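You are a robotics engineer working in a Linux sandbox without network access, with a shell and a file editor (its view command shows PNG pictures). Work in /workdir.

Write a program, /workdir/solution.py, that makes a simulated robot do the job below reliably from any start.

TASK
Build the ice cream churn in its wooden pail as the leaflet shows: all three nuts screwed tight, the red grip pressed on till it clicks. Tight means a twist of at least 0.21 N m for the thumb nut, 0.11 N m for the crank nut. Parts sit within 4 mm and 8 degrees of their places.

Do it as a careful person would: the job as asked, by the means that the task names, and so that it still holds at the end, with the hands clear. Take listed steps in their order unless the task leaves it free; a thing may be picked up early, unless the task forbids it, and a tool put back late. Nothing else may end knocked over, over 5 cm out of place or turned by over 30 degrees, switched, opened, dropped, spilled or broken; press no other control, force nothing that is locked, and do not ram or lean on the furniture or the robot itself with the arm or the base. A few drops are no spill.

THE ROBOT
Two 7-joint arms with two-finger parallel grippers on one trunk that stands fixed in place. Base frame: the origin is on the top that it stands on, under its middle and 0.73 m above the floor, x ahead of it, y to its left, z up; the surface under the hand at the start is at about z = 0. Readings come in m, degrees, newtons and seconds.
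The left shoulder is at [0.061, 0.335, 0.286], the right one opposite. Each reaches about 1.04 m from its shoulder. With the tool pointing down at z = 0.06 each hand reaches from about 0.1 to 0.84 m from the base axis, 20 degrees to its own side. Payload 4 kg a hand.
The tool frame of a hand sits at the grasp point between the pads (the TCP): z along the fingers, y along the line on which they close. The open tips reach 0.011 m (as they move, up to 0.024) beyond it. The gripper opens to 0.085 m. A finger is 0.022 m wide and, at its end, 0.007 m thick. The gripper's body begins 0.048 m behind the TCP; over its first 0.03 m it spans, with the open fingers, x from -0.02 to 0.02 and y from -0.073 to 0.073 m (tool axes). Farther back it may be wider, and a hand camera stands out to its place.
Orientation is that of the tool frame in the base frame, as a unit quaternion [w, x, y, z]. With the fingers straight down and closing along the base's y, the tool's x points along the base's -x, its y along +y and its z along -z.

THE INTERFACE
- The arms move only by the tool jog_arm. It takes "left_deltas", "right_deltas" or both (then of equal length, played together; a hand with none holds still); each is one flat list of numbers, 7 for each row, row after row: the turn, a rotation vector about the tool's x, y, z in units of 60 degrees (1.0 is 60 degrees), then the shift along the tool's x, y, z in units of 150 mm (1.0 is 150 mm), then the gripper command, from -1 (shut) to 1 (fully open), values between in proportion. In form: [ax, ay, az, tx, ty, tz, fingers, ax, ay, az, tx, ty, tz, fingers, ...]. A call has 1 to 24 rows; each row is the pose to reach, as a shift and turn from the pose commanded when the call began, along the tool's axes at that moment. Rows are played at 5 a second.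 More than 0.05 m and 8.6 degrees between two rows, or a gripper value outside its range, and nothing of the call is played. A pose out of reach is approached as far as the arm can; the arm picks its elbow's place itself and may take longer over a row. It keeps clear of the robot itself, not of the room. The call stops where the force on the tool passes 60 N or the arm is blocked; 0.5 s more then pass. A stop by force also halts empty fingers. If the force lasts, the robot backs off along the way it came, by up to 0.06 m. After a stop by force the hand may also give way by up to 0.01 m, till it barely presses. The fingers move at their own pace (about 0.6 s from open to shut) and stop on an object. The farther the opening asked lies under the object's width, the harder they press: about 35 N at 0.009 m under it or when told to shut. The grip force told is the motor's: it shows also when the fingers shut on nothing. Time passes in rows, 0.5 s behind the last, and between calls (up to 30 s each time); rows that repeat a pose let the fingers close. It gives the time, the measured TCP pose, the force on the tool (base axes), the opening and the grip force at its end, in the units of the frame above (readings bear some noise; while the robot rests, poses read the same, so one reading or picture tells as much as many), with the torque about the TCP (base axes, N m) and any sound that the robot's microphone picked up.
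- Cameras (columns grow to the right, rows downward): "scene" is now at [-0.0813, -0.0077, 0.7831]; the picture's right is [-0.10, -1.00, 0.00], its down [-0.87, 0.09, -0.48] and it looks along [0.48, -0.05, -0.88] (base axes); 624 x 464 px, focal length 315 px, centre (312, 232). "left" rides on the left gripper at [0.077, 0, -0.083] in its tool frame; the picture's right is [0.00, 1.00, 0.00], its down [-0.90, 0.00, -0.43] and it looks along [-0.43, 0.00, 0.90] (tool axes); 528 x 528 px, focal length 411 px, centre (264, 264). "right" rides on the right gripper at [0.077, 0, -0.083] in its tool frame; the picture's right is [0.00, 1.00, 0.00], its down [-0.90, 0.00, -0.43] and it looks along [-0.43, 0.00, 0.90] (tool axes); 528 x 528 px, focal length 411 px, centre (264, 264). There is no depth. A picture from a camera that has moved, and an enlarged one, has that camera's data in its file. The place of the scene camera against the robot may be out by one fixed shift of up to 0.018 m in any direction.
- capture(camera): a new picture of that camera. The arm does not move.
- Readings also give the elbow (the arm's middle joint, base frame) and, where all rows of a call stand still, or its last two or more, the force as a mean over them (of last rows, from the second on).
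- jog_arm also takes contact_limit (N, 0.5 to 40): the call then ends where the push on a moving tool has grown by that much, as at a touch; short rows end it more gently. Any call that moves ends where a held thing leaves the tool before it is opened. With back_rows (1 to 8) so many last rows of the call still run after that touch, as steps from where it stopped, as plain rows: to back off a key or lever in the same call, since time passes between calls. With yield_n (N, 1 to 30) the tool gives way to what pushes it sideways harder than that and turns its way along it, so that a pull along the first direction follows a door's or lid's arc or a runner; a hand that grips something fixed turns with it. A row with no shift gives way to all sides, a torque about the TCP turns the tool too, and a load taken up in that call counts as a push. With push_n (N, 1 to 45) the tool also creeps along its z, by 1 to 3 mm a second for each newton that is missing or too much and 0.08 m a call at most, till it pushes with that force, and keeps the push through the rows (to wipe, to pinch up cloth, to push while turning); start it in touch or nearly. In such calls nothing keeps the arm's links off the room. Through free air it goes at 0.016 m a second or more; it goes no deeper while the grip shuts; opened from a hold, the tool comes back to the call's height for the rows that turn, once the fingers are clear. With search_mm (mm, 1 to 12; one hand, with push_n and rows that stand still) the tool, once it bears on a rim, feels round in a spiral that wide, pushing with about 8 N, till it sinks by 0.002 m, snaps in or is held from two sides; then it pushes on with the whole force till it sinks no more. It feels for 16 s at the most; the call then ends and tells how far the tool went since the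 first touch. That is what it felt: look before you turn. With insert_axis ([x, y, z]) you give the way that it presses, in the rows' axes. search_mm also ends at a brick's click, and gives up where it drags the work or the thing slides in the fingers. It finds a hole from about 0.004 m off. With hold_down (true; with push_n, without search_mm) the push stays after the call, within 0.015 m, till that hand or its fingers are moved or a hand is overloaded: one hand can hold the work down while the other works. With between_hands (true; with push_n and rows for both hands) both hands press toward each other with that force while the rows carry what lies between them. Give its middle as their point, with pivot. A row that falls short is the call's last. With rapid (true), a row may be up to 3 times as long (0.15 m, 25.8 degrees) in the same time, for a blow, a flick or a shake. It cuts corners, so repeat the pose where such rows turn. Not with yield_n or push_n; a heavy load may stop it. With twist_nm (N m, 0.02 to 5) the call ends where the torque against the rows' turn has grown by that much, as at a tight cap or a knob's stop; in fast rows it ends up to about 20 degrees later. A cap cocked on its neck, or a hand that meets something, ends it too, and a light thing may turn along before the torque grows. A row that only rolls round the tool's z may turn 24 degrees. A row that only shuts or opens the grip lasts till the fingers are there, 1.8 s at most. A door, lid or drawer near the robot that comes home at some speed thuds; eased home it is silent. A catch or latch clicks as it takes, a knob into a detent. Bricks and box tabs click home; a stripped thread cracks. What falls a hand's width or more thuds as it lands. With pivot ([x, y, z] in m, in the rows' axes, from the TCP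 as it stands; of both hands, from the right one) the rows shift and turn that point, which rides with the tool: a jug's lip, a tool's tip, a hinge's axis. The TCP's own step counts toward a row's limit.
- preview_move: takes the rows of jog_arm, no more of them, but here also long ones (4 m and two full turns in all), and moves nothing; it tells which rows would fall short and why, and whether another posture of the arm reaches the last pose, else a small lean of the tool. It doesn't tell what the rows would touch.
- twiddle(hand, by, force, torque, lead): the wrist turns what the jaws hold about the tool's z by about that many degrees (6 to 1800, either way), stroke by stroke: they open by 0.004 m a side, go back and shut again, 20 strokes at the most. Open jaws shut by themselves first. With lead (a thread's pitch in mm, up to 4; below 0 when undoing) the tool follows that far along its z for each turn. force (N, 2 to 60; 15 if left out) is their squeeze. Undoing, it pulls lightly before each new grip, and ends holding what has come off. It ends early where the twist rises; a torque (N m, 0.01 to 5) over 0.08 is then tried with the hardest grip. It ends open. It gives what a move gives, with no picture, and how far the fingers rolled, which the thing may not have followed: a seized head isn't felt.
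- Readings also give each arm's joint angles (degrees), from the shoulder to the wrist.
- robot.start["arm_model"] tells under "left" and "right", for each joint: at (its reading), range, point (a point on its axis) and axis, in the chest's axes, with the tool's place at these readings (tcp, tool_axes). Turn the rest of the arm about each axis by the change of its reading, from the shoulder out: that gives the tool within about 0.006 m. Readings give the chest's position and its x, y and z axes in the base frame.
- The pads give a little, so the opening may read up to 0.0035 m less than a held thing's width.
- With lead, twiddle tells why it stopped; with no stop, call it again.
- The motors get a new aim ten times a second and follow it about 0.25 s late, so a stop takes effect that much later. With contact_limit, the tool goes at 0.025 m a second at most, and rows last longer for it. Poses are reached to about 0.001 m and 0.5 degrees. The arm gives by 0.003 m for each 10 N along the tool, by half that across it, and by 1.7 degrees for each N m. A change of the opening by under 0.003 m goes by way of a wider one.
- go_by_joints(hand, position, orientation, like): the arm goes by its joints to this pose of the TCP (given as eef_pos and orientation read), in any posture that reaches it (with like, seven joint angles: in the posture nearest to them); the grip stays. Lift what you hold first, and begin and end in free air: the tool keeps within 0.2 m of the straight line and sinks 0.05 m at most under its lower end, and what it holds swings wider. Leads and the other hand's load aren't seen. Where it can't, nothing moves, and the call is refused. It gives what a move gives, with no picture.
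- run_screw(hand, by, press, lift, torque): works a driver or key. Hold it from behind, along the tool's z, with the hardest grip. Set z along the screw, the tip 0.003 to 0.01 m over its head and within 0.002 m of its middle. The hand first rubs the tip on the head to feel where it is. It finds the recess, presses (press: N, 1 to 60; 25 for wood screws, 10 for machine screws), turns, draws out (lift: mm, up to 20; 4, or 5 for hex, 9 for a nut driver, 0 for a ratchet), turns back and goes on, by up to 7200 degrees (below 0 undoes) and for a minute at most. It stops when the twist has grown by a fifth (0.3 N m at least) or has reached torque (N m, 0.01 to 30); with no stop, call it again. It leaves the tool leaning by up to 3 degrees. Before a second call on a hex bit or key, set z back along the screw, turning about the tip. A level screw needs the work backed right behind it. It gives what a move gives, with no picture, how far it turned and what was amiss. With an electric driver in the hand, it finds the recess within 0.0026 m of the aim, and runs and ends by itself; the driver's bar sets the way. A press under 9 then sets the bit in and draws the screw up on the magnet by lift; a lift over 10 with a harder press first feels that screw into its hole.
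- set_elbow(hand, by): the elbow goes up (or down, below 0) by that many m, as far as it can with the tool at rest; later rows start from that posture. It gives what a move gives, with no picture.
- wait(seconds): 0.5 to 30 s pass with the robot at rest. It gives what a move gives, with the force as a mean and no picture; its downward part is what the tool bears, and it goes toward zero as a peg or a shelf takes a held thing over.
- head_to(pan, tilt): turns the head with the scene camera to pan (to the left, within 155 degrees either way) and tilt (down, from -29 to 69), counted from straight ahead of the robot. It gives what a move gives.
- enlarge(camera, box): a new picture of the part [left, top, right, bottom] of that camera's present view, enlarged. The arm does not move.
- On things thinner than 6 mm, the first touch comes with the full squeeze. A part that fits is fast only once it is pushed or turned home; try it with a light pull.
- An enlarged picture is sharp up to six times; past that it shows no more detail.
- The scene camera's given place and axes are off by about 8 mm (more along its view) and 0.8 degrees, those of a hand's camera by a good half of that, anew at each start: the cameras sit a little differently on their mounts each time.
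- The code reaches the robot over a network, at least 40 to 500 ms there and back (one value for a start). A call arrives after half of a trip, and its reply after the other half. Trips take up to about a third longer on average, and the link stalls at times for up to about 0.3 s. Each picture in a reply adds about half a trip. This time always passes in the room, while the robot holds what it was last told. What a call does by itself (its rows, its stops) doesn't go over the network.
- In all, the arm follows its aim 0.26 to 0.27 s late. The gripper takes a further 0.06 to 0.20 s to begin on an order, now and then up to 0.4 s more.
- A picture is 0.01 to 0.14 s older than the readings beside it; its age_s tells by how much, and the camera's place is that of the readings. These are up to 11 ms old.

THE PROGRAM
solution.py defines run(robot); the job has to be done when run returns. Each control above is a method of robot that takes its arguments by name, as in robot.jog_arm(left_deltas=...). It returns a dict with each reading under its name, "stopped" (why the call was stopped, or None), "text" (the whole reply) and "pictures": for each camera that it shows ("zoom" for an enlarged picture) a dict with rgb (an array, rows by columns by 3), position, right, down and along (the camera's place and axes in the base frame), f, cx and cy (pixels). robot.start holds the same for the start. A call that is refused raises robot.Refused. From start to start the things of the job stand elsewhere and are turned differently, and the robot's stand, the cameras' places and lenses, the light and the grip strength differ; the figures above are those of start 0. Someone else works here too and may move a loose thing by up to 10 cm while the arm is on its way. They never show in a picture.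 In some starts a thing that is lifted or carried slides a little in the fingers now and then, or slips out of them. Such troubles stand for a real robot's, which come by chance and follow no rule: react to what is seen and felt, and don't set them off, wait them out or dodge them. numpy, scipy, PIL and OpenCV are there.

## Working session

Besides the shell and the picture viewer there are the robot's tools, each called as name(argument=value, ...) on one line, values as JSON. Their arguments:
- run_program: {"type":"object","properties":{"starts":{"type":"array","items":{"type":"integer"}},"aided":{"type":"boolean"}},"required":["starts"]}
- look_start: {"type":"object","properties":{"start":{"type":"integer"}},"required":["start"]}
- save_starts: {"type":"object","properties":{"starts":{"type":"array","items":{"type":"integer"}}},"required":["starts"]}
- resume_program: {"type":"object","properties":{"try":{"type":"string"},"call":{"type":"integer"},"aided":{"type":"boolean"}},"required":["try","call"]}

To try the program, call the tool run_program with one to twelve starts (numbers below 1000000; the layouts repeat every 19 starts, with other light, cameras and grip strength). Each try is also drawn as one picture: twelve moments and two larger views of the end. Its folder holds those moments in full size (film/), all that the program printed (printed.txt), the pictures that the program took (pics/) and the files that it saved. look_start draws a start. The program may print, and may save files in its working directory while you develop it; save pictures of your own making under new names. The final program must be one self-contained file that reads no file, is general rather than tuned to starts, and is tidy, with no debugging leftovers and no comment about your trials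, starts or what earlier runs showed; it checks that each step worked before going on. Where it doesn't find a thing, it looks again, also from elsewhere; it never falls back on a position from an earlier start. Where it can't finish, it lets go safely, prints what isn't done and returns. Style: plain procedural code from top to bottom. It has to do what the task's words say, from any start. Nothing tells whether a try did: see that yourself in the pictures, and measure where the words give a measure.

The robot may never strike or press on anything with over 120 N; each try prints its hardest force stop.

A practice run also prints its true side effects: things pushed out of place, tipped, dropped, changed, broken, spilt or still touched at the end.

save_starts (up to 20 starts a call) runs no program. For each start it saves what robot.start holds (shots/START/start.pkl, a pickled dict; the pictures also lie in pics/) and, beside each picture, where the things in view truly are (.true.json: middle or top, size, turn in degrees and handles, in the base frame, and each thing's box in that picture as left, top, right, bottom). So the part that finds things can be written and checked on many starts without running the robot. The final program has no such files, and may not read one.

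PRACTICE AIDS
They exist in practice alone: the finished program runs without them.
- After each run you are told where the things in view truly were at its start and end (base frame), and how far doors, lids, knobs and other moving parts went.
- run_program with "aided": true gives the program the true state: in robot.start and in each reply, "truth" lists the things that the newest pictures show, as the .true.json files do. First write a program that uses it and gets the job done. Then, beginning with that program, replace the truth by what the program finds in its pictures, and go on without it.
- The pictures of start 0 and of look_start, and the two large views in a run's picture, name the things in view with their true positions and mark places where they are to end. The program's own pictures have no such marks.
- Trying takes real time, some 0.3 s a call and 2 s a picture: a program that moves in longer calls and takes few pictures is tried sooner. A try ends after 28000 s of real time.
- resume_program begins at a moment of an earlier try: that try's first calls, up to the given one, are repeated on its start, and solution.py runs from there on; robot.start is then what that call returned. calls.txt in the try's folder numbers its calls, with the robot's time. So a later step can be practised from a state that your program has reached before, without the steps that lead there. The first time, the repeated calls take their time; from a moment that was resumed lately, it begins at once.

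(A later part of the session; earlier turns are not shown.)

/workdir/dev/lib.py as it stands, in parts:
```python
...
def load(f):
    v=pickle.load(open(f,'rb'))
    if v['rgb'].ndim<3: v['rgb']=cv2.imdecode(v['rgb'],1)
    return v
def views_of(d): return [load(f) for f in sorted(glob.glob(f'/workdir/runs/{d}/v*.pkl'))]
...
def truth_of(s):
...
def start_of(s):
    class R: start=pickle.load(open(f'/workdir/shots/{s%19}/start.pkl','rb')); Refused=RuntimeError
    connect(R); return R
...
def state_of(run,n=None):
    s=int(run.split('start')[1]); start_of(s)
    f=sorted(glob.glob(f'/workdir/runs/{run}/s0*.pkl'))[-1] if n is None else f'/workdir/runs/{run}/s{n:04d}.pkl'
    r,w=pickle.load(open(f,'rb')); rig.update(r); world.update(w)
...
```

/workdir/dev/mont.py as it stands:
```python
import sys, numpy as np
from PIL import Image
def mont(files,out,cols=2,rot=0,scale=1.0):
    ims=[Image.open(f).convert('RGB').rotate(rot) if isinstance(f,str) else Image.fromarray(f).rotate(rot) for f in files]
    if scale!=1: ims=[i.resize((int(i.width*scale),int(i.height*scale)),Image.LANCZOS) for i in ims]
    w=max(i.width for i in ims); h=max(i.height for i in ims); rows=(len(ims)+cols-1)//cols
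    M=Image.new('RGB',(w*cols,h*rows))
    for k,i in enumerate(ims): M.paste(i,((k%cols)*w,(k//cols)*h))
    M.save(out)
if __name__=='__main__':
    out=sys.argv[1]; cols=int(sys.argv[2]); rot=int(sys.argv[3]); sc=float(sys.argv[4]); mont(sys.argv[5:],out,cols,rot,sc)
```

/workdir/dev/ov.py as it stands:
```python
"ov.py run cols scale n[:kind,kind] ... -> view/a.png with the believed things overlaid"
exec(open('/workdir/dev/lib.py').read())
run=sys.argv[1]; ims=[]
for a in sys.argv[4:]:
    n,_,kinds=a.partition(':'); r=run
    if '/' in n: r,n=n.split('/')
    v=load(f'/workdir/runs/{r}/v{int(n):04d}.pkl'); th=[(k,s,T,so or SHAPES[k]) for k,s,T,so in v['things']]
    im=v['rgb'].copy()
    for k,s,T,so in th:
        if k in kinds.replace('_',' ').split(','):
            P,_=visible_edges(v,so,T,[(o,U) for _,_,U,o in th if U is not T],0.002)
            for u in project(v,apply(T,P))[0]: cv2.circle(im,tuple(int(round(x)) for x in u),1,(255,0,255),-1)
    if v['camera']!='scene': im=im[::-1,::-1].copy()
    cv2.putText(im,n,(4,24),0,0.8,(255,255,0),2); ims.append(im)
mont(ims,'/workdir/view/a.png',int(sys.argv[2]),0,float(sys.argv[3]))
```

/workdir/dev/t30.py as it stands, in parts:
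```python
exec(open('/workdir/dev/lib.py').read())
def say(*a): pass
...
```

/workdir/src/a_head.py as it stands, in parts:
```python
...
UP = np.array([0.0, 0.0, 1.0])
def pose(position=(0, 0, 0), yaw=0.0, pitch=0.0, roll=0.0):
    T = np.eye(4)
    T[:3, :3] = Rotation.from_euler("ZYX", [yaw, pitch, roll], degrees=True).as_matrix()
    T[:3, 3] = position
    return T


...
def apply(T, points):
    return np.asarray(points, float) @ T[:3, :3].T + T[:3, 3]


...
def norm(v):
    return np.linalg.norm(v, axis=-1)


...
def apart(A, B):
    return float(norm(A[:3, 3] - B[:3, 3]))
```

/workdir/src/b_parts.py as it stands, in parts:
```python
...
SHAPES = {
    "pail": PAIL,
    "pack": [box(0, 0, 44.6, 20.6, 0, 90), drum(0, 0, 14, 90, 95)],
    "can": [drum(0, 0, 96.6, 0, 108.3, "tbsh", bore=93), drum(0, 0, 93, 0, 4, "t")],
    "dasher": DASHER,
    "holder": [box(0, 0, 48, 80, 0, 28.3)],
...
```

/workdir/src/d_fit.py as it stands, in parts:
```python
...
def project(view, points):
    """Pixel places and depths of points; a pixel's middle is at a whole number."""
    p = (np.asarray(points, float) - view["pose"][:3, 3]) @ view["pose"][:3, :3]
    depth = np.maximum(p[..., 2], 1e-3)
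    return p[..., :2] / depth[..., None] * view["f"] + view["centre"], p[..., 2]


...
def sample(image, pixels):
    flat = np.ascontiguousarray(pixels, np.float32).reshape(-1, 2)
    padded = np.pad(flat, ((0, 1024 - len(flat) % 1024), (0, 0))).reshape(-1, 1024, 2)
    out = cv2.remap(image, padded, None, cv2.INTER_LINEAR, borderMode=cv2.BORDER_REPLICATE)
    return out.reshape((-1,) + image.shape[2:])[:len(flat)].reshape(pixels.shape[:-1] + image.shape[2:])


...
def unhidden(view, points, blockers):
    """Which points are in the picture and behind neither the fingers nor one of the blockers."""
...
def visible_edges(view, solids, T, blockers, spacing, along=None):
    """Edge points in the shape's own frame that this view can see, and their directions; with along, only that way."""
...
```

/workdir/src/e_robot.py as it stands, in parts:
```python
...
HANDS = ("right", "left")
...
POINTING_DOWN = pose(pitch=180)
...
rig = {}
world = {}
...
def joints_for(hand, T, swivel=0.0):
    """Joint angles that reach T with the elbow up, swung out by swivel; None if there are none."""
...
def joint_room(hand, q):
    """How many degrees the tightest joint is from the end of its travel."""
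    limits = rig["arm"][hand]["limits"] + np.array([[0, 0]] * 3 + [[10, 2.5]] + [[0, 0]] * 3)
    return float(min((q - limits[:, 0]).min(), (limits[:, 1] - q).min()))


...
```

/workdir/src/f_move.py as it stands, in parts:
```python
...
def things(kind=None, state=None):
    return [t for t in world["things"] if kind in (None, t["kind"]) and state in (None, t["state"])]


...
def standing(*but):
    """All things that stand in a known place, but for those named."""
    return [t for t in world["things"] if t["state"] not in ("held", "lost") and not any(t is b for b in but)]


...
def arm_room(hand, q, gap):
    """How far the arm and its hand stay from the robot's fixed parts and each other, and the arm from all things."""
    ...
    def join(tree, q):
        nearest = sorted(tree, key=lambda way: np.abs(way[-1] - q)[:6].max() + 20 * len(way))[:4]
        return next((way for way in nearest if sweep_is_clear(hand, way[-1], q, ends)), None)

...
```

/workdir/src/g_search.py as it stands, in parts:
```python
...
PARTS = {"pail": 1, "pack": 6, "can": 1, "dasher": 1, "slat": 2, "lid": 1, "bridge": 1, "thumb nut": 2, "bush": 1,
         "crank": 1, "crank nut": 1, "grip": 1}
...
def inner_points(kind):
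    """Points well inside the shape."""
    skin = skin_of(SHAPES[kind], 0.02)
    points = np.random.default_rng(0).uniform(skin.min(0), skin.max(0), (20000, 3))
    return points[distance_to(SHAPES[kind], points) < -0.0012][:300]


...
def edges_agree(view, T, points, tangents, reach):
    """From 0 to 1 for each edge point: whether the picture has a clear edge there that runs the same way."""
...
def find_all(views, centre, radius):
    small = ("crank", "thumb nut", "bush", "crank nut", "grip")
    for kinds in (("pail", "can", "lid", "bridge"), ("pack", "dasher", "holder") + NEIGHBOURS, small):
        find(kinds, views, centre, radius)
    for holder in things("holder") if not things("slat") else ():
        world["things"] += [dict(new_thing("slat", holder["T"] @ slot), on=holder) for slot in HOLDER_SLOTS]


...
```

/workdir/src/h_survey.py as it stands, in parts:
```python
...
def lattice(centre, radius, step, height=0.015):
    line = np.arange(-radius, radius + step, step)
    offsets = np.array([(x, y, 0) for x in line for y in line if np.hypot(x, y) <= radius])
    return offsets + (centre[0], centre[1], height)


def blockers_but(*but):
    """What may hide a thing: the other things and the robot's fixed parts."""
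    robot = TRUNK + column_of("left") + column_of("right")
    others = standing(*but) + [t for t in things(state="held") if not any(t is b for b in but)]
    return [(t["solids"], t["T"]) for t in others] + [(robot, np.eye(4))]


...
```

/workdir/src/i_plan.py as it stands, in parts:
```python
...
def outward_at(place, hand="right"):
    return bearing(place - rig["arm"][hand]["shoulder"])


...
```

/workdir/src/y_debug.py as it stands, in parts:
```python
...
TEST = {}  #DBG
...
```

View /workdir/view/a.png

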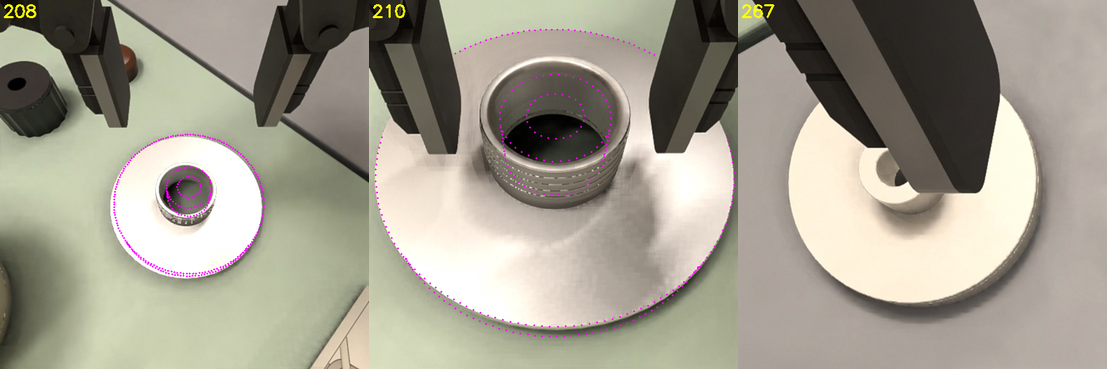

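```bash
cd /workdir; cat > dev/t31.py <<'E'
exec(open('/workdir/dev/lib.py').read())
def say(*a): pass
for run in ['035_start57','035_start59','035_start62','035_start68','035_start71']:
    for f in sorted(glob.glob(f'/workdir/runs/{run}/s0*.pkl'))[:1]:
        state_of(run,int(f[-8:-4])); vs=world['views']
    if not vs:
        vs=[v for v in views_of(run) if v['n']<=int(f[-8:-4])]
        for v in vs: v['pose']=v['given']@rig['mount'][v['camera']]
    for v in vs: v['rgb']=cv2.imdecode(v['rgb'],1) if v['rgb'].ndim<3 else v['rgb']
    c=things('pail')[0]['T'][:3,3]; world['things']=things('pail'); TEST['props']=[]
    find_all(vs,c,0.56); tr=truth_of(int(run[-2:]))
    out=[]
    for k,T,_,sup,col,seen,table in TEST['props']:
        if sup<0.7 or k not in PARTS or seen<0.9 or col<0.5: continue
        ok=any(k==kk and apart(T,TT)<0.008 for kk,TT in tr)
        P=lattice(T[:3,3],0.05+norm(inner_points(k)[:,:2]).max(),0.02,0)
        s=np.vstack([sample(v['rgb'],project(v,P[unhidden(v,P,blockers_but())])[0]).reshape(-1,3) for v in vs if unhidden(v,P,blockers_but()).any()])/rig['grey']['right']
        ch=np.median(s/s.mean(1,keepdims=True),0)
        ag=np.concatenate([edges_agree(v,T,*e,0.0015) for v in vs for e in [visible_edges(v,SHAPES[k],T,[(t['solids'],t['T']) for t in standing() if apart(t['T'],T)>0.01],0.003)] if len(e[0])>5]).mean()
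        if k!='pack' or not ok or sup<0.85: out.append(f"{'' if ok else 'FALSE '}{k} s{sup:.2f} a{ag:.2f} t{table:.2f} c{np.ptp(ch):.3f}")
    print(run,'; '.join(out))
E
python3 dev/t31.py
cat > dev/t32.py <<'E'
exec(open('/workdir/dev/lib.py').read())
for s in range(19):
    start_of(s); P=[T for k,T in truth_of(s) if k=='pail'][0]; out=[]
    for x in (0.101,-0.101,0):
        p=apply(P,(x,0,0.173 if x else 0.196)); r=[]
        for hand in HANDS:
            rooms=[]
            for roll in range(-150,151,15):
                T=pose(p+UP*0.0236,outward_at(p,hand)+180-roll)@POINTING_DOWN; q=joints_for(hand,T)
                rooms.append(-1 if q is None or joint_room(hand,q)<3 else arm_room(hand,q,0.043))
            rooms=np.array(rooms); r.append(f"{hand[0]}{norm(p[:2]-rig['arm'][hand]['shoulder'][:2]):.2f} "+''.join('#' if v>0.03 else '+' if v>0.015 else '.' if v>0.004 else '_' for v in rooms))
        if '_' in r[0] or '.' in r[0] or '+' in r[0]: out.append(' '.join(r))
    if out: print(s,*out,sep='\n   ')
E
python3 dev/t32.py
```

```text
035_start57 can s0.89 a0.65 t1.00 c0.015; lid s0.85 a0.70 t0.96 c0.009; FALSE lid s0.90 a0.56 t0.58 c0.103; bridge s0.98 a0.79 t0.87 c0.007; FALSE bridge s0.78 a0.03 t0.88 c0.006; FALSE bridge s0.77 a0.02 t0.83 c0.008; dasher s0.91 a0.54 t0.99 c0.026; crank s0.97 a0.62 t1.00 c0.004; FALSE thumb nut s1.00 a0.69 t1.00 c0.025; thumb nut s0.97 a0.66 t0.97 c0.027; FALSE thumb nut s0.77 a0.45 t0.98 c0.026; bush s0.92 a0.67 t1.00 c0.026; FALSE bush s0.75 a0.38 t1.00 c0.025; FALSE bush s0.74 a0.39 t0.99 c0.026; FALSE crank nut s0.90 a0.53 t1.00 c0.008; FALSE grip s0.94 a0.61 t0.99 c0.001
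035_start59 can s0.91 a0.65 t0.99 c0.020; lid s0.95 a0.81 t0.93 c0.040; bridge s0.99 a0.80 t0.94 c0.026; FALSE bridge s0.80 a0.02 t0.92 c0.027; FALSE bridge s0.79 a0.03 t0.94 c0.025; dasher s0.90 a0.57 t0.88 c0.030; FALSE crank s0.97 a0.63 t0.98 c0.022; thumb nut s0.99 a0.71 t1.00 c0.023; thumb nut s0.95 a0.66 t0.99 c0.018; FALSE thumb nut s0.78 a0.39 t1.00 c0.029; bush s0.98 a0.64 t1.00 c0.028; FALSE bush s0.81 a0.39 t1.00 c0.021; FALSE crank nut s0.91 a0.60 t0.99 c0.039; FALSE grip s0.92 a0.66 t0.98 c0.017
035_start62 can s0.93 a0.69 t0.95 c0.066; lid s0.93 a0.78 t0.98 c0.062; bridge s0.99 a0.79 t0.87 c0.066; FALSE bridge s0.84 a0.20 t0.82 c0.067; FALSE bridge s0.79 a0.03 t0.88 c0.064; dasher s0.92 a0.64 t0.99 c0.063; FALSE crank s0.95 a0.63 t0.98 c0.058; thumb nut s0.99 a0.74 t0.93 c0.084; thumb nut s0.95 a0.63 t0.98 c0.067; FALSE thumb nut s0.81 a0.48 t0.98 c0.064; bush s0.96 a0.76 t0.97 c0.064; FALSE bush s0.76 a0.38 t0.91 c0.084; FALSE bush s0.71 a0.37 t0.98 c0.066; FALSE crank nut s0.90 a0.57 t0.91 c0.084; FALSE grip s0.95 a0.68 t1.00 c0.048
035_start68 can s0.89 a0.61 t0.98 c0.023; lid s0.84 a0.75 t0.83 c0.022; FALSE lid s0.73 a0.48 t0.74 c0.097; bridge s0.96 a0.69 t0.95 c0.022; FALSE bridge s0.71 a0.02 t0.93 c0.022; FALSE bridge s0.73 a0.03 t0.95 c0.022; dasher s0.90 a0.51 t0.93 c0.023; crank s0.96 a0.55 t0.99 c0.022; FALSE thumb nut s0.96 a0.66 t0.99 c0.023; FALSE thumb nut s0.77 a0.48 t0.97 c0.023; thumb nut s0.96 a0.61 t0.82 c0.023; bush s0.94 a0.80 t0.97 c0.023; FALSE crank nut s0.85 a0.51 t1.00 c0.022; FALSE grip s0.92 a0.57 t0.97 c0.020
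035_start71 can s0.93 a0.63 t0.98 c0.039; lid s0.89 a0.71 t1.00 c0.023; FALSE lid s0.82 a0.48 t0.55 c0.103; bridge s1.00 a0.82 t0.99 c0.025; FALSE bridge s0.81 a0.03 t0.96 c0.024; FALSE bridge s0.81 a0.03 t0.98 c0.028; dasher s0.94 a0.54 t0.97 c0.033; crank s0.95 a0.59 t0.97 c0.030; thumb nut s0.98 a0.65 t1.00 c0.042; FALSE thumb nut s0.96 a0.60 t0.99 c0.037; FALSE thumb nut s0.84 a0.45 t0.99 c0.038; bush s0.95 a0.66 t0.98 c0.039; FALSE bush s0.70 a0.30 t1.00 c0.042; FALSE crank nut s0.94 a0.62 t0.97 c0.021; FALSE grip s0.95 a0.71 t1.00 c0.021
0
   r0.26 ##################### l0.64 #####################
   r0.36 ##################### l0.45 #####################
   r0.30 ##################### l0.54 #####################
1
   r0.30 ##################### l0.60 #####################
   r0.43 ##################### l0.43 #####################
   r0.36 ##################### l0.51 #####################
2
   r0.11 _____________________ l0.65 _____________________
   r0.31 ##################### l0.68 #####################
   r0.21 ##################### l0.66 #####################
3
   r0.31 ##################### l0.61 #####################
   r0.43 ##################### l0.44 #####################
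   r0.36 ##################### l0.52 #####################
4
   r0.37 ##################### l0.44 #####################
   r0.26 ##################### l0.40 #####################
   r0.30 ##################### l0.41 #####################
5
   r0.23 ##################### l0.76 _____________________
   r0.26 ##################### l0.57 #####################
   r0.22 ##################### l0.67 #####################
6
   r0.28 ##################### l0.78 _____________________
   r0.30 ##################### l0.59 #####################
   r0.27 ##################### l0.69 #####################
7
   r0.24 ##################### l0.85 _____________________
   r0.17 ++#################++ l0.65 ##############++..++#
   r0.18 ##################### l0.75 _____________________
8
   r0.33 ##################### l0.89 _____________________
   r0.28 ##################### l0.70 _____________________
   r0.29 ##################### l0.79 _____________________
9
   r0.28 ##################### l0.69 #####################
   r0.35 ##################### l0.51 #####################
   r0.30 ##################### l0.60 #####################
10
   r0.28 ##################### l0.53 #####################
   r0.43 ##################### l0.35 #####################
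   r0.34 ##################### l0.44 #####################
11
   r0.62 ##################### l1.00 _____________________
   r0.46 ##################### l0.80 _____________________
   r0.54 ##################### l0.90 _____________________
12
   r0.27 ##################### l0.69 #####################
   r0.36 ##################### l0.51 #####################
   r0.30 ##################### l0.59 #####################
13
   r0.62 ##################### l1.00 _____________________
   r0.46 ##################### l0.80 _____________________
   r0.53 ##################### l0.90 _____________________
14
   r0.35 ##################### l0.51 #####################
   r0.51 ##################### l0.35 #####################
   r0.43 ##################### l0.43 #####################
15
   r0.21 ##################### l0.72 _____________________
   r0.28 ##################### l0.53 #####################
   r0.22 ##################### l0.62 #####################
16
   r0.30 ##################### l0.60 #####################
   r0.43 ##################### l0.43 #####################
   r0.36 ##################### l0.52 #####################
17
   r0.22 ##################### l0.46 #####################
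   r0.34 ##################### l0.53 #####################
   r0.27 ##################### l0.48 #####################
18
   r0.15 ..+++++#######+++++.. l0.80 _____________________
   r0.30 ##################### l0.85 _____________________
   r0.21 ##################### l0.82 _____________________
```

```bash
cd /workdir; dev/lg 035_start61 "301 728s" 200 | grep -v "STATE\|refit p\|refit [bch]\|hint" | sed 's/refit thumb nut/refit/' | head -50; python3 - <<'E'
exec(open('/workdir/dev/lib.py').read())
for n in (318,325,327,339,346,348,395,397):
    f=f'/workdir/runs/035_start61/v{n:04d}.pkl'
    if os.path.exists(f): print(n,[(t['centre'],t.get('tilt')) for t in load(f)['truth'] if 'thumb' in t['name'] and t['centre'][0]>0.1])
E
```

```text
[301 728s] seated v 301 [ 0.5 -0.2 0.6] [-0.2 -0.2 0.1] 1.0
[301 728s] PLAN thumb nut right 0.0 at [312.1 145.3 0. ] [0. 0. 0.] grasp [ 0. 0. 28.6] ypr [-120. 0. 0.] to [ 88.4 -69. 172.3] ypr [22.7 0. 0. ] (54, 80, 0, 0, 0.0) (38, 50, 0, 0, 0.0)
[304 735s] refit v 304 [ 0.56 -0.08] 0.0 sup 0.99 seen 1.0
[305 740s] lower 80 ends [ 0.1 -0.9 -0.7] F [-0.4 0.1 -0.6] False
[306 740s] refit v 306 [-0.02 -0.17] 0.0 sup 1.0 seen 1.0
[307 741s] closed gap 30.1 force 43.3 [-0.2 -0.2 -0. ] [-0.1 0.1 -0. ]
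[308 744s] < jog_arm {} stopped in row 5: the held thing left the tool; the commanded pose is now the measured one
[308 744s] TROUBLE the thumb nut is not properly between the fingers
[322 777s] close thumb nut v 318 0.91 [283.3 164.5 14.6] [-112.5 78.9 -78.5]
[322 777s] FOUND thumb nut loose [283.3 164.5 14.6] [146.2 -87.8 0. ]
[322 777s] PLAN thumb nut right 7.5 at [283.3 164.5 14.6] [146.2 -87.8 0. ] grasp [15.3 -0. 27.3] ypr [180. -45. 0.] to [ 344.8 -219.2 0. ] ypr [-60. 0. 0.] (54, 80, 0, 0, 0.0) (38, 222, 0, 0, 0.1)
[325 791s] refit v 325 [ 0.2 -0.24] 1.3 sup 0.83 seen 1.0
[326 796s] lower 80 ends [-1. -0.3 -0. ] F [-0.2 -0.4 -0.5] False
[327 796s] refit v 327 [0.19 0.44] -0.3 sup 0.91 seen 1.0
[328 798s] closed gap 29.9 force 42.4 [-0.7 0.9 0. ] [ 0.1 -0. 0. ]
[329 800s] < jog_arm {} stopped in row 5: the held thing left the tool; the commanded pose is now the measured one
[329 800s] TROUBLE the thumb nut is not properly between the fingers
[330 801s] < jog_arm {} stopped in row 1: the held thing left the tool; the commanded pose is now the measured one
[337 810s] refit v 333 [-0.2 -0.1] 0.0 sup 0.96 seen 1.0
[343 828s] close thumb nut v 339 0.95 [264.3 175.1 18.2] [ 10. 0. 180.]
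[343 828s] FOUND thumb nut loose [264.3 175.1 18.2] [-170. -0. -180.]
[343 828s] PLAN thumb nut right 7.8 at [264.3 175.1 18.2] [-170. -0. -180.] grasp [10.2 -5.9 -6.8] ypr [-30. -45. 180.] to [ 369.8 -231. 14.3] ypr [ -0. -60. -90.] (54, 80, 0, 0, 0.6) (38, 185, 0, 0, 
[347 843s] refit v 347 [0.45 0.26] 0.0 sup 0.96 seen 1.0
[348 848s] lower 80 ends [-0.2 -0.3 0.3] F [-0.2 -0.7 0.4] False
[349 848s] refit v 349 [-0.07 -0.31] 0.0 sup 1.0 seen 1.0
[350 850s] closed gap 29.6 force 42.7 [-0.1 -0.2 0.4] [-0. -0. -0.1]
[352 854s] TROUBLE go_by_joints was refused: it found no way there; nothing moved
[354 856s] in hand v 354 [-0.1 -0. -0.9] [-0. 0. 0.] 1.0
[356 863s] < jog_arm {'contact_limit': 4} stopped in row 21: TOUCH
[356 863s] lower 39 ends [ 0.1 -0.1 4.4] F [-0.7 0.4 1. ] True
[358 866s] FOUND thumb nut loose [264.7 175.1 18.2] [-170. -0. -180.]
[359 866s] refit v 359 [-0.1 -0.38] 0.0 sup 1.0 seen 1.0
[367 880s] refit v 363 [-0.01 0.02] 0.0 sup 0.98 seen 1.0
[367 880s] refit v 363 [-0.49 0.19] 0.0 sup 0.98 seen 1.0
[367 880s] PLAN thumb nut right 7.9 at [264.1 174.9 18.2] [-170. -0. -180.] grasp [10.2 -5.9 -6.8] ypr [-30. -45. 180.] to [375.7 70.6 14.3] ypr [ 30. -60. -90.] (54, 80, 0, 0, 0.6) (38, 198, 0, 0, 0.
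[371 896s] refit v 371 [ 0.42 -0.05] 0.0 sup 0.95 seen 1.0
[372 901s] lower 80 ends [-0.1 -0.5 0.2] F [-0.2 -0.2 0.6] False
[373 901s] refit v 373 [0.22 0.05] 0.0 sup 1.0 seen 1.0
[374 903s] closed gap 29.9 force 42.5 [ 0.5 -0.6 0.4] [0.2 0.1 0.1]
[375 904s] TROUBLE go_by_joints was refused: it found no way there; nothing moved
[377 906s] in hand v 377 [-0.1 0. -0.8] [0. 0. 0.] 1.0
[379 912s] < jog_arm {'contact_limit': 4} stopped in row 21: TOUCH
[379 912s] lower 39 ends [-0.1 -0.3 4.1] F [-0.4 -0.7 0.2] True
[381 915s] FOUND thumb nut loose [264.7 174.9 18.2] [-170. -0. -180.]
[382 915s] refit v 382 [-0.03 -0.34] 0.0 sup 1.0 seen 1.0
[390 928s] refit v 388 [-0.07 0.5 ] 0.0 sup 0.96 seen 1.0
[390 928s] refit v 386 [-0.32 0.46] 0.0 sup 0.99 seen 1.0
[390 928s] PLAN thumb nut right 7.7 at [264.4 175. 18.2] [-170. -0. -180.] grasp [10.2 -5.9 -6.8] ypr [-30. -45. 180.] to [ 350.7 -229.4 14.3] ypr [ 30. -60. -90.] (54, 80, 0, 0, 0.6) (38, 207, 0, 0, 
[394 941s] refit v 394 [ 0.52 -0.53] 0.0 sup 0.93 seen 1.0
[395 947s] lower 80 ends [-0.2 -0. 0.1] F [-0.2 0.3 1.3] False
318 [([0.296, 0.157, 0.015], 90)]
325 [([0.296, 0.157, 0.015], 90)]
327 [([0.296, 0.157, 0.015], 90)]
339 [([0.265, 0.176, 0.009], 180)]
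```

```bash
cd /workdir; dev/lg 035_start71 "PLAN slat" 200 | grep -v "STATE\|refit p\|refit [bct]\|hint\|  < jog" | head -42; dev/lg 035_start68 "188 502s" 200 | grep -v "STATE\|refit p\|refit [bct]\|hint\|  < jog" | head -22
```

```text
[155 430s] PLAN slat left 8.7 at [454.4 320.2 8. ] [7.3 0. 0. ] grasp [ 2.5 -0. 104.2] ypr [180. -0. 0.] to [346.1 28.6 20. ] ypr [-119.7 0. 0. ] (29, 112, 0, 0, 1.1) (10, 202, 0, 0, 2.1)
[162 459s] mount left [ 0.42 -0.24 6.02] [0.189 0.02 0.068] 1657 0.0003
[162 459s] mount change left [-2.29 -0.48 0.91] [-0.069 0.186 -0.16 ] 19 0.95
[165 471s] refit slat v 165 [-0.7 1.36] -0.2 sup 0.89 seen 0.8
[165 471s] refit slat v 165 [-0.46 0.91] 0.9 sup 0.96 seen 0.8
[166 477s] lower 112 ends [-0. 0.4 0.1] F [ 0.3 -0.5 0. ] False
[167 477s] refit slat v 167 [ 0.88 -0.11] 0.0 sup 0.97 seen 0.79
[168 480s] closed gap 5.1 force 27.0 [0.7 0.7 0.4] [-0.2 -0.1 0.1]
[171 487s] in hand v 171 [-0.3 -0. 1.2] [ 0. 3.7 -0. ] 0.83
[171 487s] SLID
[173 490s] in hand v 173 [0. 0. 0.] [-0. 0. 0.] 1.0
[173 490s] refit dasher v 173 [-0.93 -0.15] -0.5 sup 0.97 seen 0.36
[174 493s] < jog_arm {'contact_limit': 6} stopped in row 5 (left hand): TOUCH
[174 493s] lower 112 ends [ -0.5 -0.3 102.4] F [-0.1 -1.1 0.5] True
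[174 493s] short 100.4
[176 494s] in hand v 176 [ 0. -0. 0.1] [ 0. 0. -0.] 0.99
[176 494s] refit dasher v 176 [ 0.34 -0.12] -0.1 sup 0.96 seen 0.35
[177 497s] < jog_arm {'contact_limit': 6} stopped in row 5 (left hand): TOUCH
[177 497s] lower 112 ends [ 1. 0.5 102.1] F [ 0.2 -0.6 0.6] True
[177 497s] short 100.1
[179 498s] in hand v 179 [-0. -0. 0.] [-0. 0. 0.] 1.0
[179 498s] refit dasher v 179 [-0.19 0.43] 0.0 sup 0.97 seen 0.35
[180 500s] < jog_arm {'contact_limit': 6} stopped in row 5 (left hand): TOUCH
[180 500s] lower 112 ends [ -0.3 -0.2 101.3] F [0.4 1.2 0.1] True
[181 509s] < jog_arm {'push_n': 6, 'search_mm': 3, 'insert_axis': [0.06544087232346127, -0.0010976740725219716, 0.9978558449701919]} the left tool went since the first touch: [-0.0009, 0.0007, -0.0295
[181 509s] short 69.8
[183 510s] in hand v 183 [-0. 0. 0.2] [0. 1.8 0. ] 0.95
[183 510s] SLID
[183 510s] refit dasher v 183 [0.15 0.04] 0.1 sup 0.96 seen 0.35
[184 513s] < jog_arm {'contact_limit': 6} stopped in row 5 (left hand): TOUCH
[184 513s] lower 112 ends [ -0.3 -0.1 101.6] F [ 0.3 -0.5 0.3] True
[185 530s] < jog_arm {'push_n': 6, 'search_mm': 3, 'insert_axis': [0.09323640523870684, 0.0014252786645246544, 0.995642978842764]} the left tool went since the first touch: [0.0005, -0.0018, -0.0008]
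[185 530s] short 98.6
[186 533s] TROUBLE the slat does not go in
[188 538s] in hand v 188 [-0.1 -0. -1.8] [-0. 1.8 0. ] 0.79
[188 538s] SLID
[190 544s] < jog_arm {'contact_limit': 4} stopped in row 12 (left hand): TOUCH
[190 544s] lower 39 ends [ 0.1 -0.3 21.8] F [-0.2 0.9 0.7] True
[192 545s] in hand v 192 [ 0. 0. -0.1] [0. 0. 0.] 0.94
[193 549s] < jog_arm {'contact_limit': 4} stopped in row 12 (left hand): TOUCH
[193 549s] lower 39 ends [-0. -0. 21.4] F [-0.4 -0.3 0.7] True
[195 550s] in hand v 195 [ 0. -0. -0.2] [ 0. 0.8 -0. ] 0.94
[188 502s] refit dasher v 188 [ 0.57 -0.44] 0.1 sup 0.91 seen 0.87
[188 502s] PLAN slat right 3.1 at [ 488.8 -118.4 8. ] [47. 0. 0.] grasp [ -2.5 0. 104.2] ypr [180. -0. 0.] to [ 623.2 -403.4 20. ] ypr [-7.4 0. 0. ] (29, 80, 0, 0, 0.3) (10, 202, 8, 0, 2.6)
[192 515s] refit slat v 192 [3.23 2.08] 2.1 sup 0.47 seen 0.81
[192 515s] TROUBLE the slat is not where it was
[206 552s] close slat v 202 0.86 [ 490.5 -114.5 22.2] [55. -0.1 -0. ]
[206 552s] FOUND slat loose [ 490.5 -114.5 22.2] [55. -0.1 -0. ]
[206 552s] PLAN slat right 2.9 at [ 490.5 -114.5 22.2] [55. -0.1 -0. ] grasp [ -2.5 0. 104.2] ypr [180. -0. 0.] to [ 626.6 -401.3 20. ] ypr [-5.5 0. 0. ] (29, 80, 0, 0, 0.0) (10, 202, 8, 0, 2.6)
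[209 568s] refit slat v 209 [3.54 5.26] -6.1 sup 0.75 seen 0.91
[210 574s] lower 80 ends [ 0.1 -0. 0.3] F [ 0.4 1. -0.5] False
[211 574s] refit slat v 211 [-0.14 -0.96] 5.3 sup 0.89 seen 0.92
[212 576s] closed gap 0.2 force 18.4 [-0.7 0.4 0.4] [-5.5 -0.1 -0.1]
[212 576s] TROUBLE the slat is not properly between the fingers
[220 586s] refit holder v 216 [-0.16 0.3 ] -0.0 sup 0.84 seen 1.0
[226 612s] close slat v 222 0.86 [ 490.3 -115.6 18.2] [-124. -2.8 1.8]
[226 612s] FOUND slat loose [ 490.3 -115.6 18.2] [-124. -2.8 1.8]
[226 612s] PLAN slat right 3.1 at [ 490.3 -115.6 18.2] [-124. -2.8 1.8] grasp [ 2.5 0. 104.2] ypr [ 0. -0. 0.] to [ 626.6 -401.3 20. ] ypr [174.5 0. 0. ] (29, 80, 0, 0, 0.2) (10, 202, 8, 0, 2.6)
[229 628s] refit slat v 229 [ 2.63 -0.01] 2.3 sup 0.84 seen 0.89
[230 633s] lower 80 ends [ 0.1 -0.3 -0.1] F [ 0.7 -1.3 -0.8] False
[231 633s] refit slat v 231 [-0.85 0.15] -1.2 sup 0.88 seen 0.87
[232 635s] closed gap 0.1 force 13.0 [-0.8 -0.9 1.6] [ 1. -0.3 0.1]
[232 635s] TROUBLE the slat is not properly between the fingers
[233 637s] < jog_arm {} stopped in row 3: the held thing left the tool; the commanded pose is now the measured one
```

```bash
cd /workdir; rm -f view/a.png; python3 dev/ov.py 035_start71 4 0.72 167:slat 171:slat 173:slat,dasher 188:slat 035_start68/192:slat,holder 035_start68/202:slat,holder 035_start68/211:slat,holder 035_start68/231:slat,holder;  python3 - <<'E'
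exec(open('/workdir/dev/lib.py').read())
for r,ns in (('71',(167,171,173,176,188)),('68',(188,192,202,211,222,231,262))):
  for n in ns:
    v=load(f'/workdir/runs/035_start{r}/v{n:04d}.pkl')
    print(r,n,[(t['centre'],t['yaw'],t.get('tilt')) for t in v['truth'] if 'slat' in t['name']], [(apply(T,(0,0,0.046))*1e3).round(1) for k,s,T,_ in v['things'] if k=='slat' and s=='held'])
E
```

```text
71 167 [([0.454, 0.32, 0.054], 8.0, 0), ([0.459, 0.28, 0.054], 8.0, 0)] []
71 171 [([0.347, 0.031, 0.268], -119.0, 0), ([0.459, 0.28, 0.054], 7.0, 0)] [array([347.4,  31.4, 267.9])]
71 173 [([0.348, 0.031, 0.175], -119.0, 4), ([0.459, 0.28, 0.054], 7.0, 0)] [array([346.7,  29.3, 175.9])]
71 176 [([0.349, 0.032, 0.175], -119.0, 4), ([0.459, 0.28, 0.054], 7.0, 0)] [array([347.4,  29.7, 175.4])]
71 188 [([0.448, 0.32, 0.166], 7.0, 7), ([0.459, 0.28, 0.054], 7.0, 0)] [array([454.1, 322.8, 166.1])]
68 188 [([0.56, -0.395, 0.066], 173.0, 0), ([0.49, -0.114, 0.054], 54.0, 0)] []
68 192 [([0.56, -0.395, 0.066], 173.0, 0), ([0.49, -0.114, 0.054], 54.0, 0)] []
68 202 [([0.56, -0.395, 0.066], 173.0, 0), ([0.49, -0.114, 0.054], 54.0, 0)] []
68 211 [([0.56, -0.395, 0.066], 173.0, 0), ([0.49, -0.114, 0.054], 54.0, 0)] []
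68 222 [([0.56, -0.395, 0.066], 173.0, 0), ([0.49, -0.114, 0.054], 54.0, 0)] []
68 231 [([0.56, -0.395, 0.066], 173.0, 0), ([0.49, -0.114, 0.054], 54.0, 0)] []
68 262 [([0.56, -0.395, 0.066], 173.0, 0), ([0.49, -0.114, 0.054], 55.0, 0)] []
```

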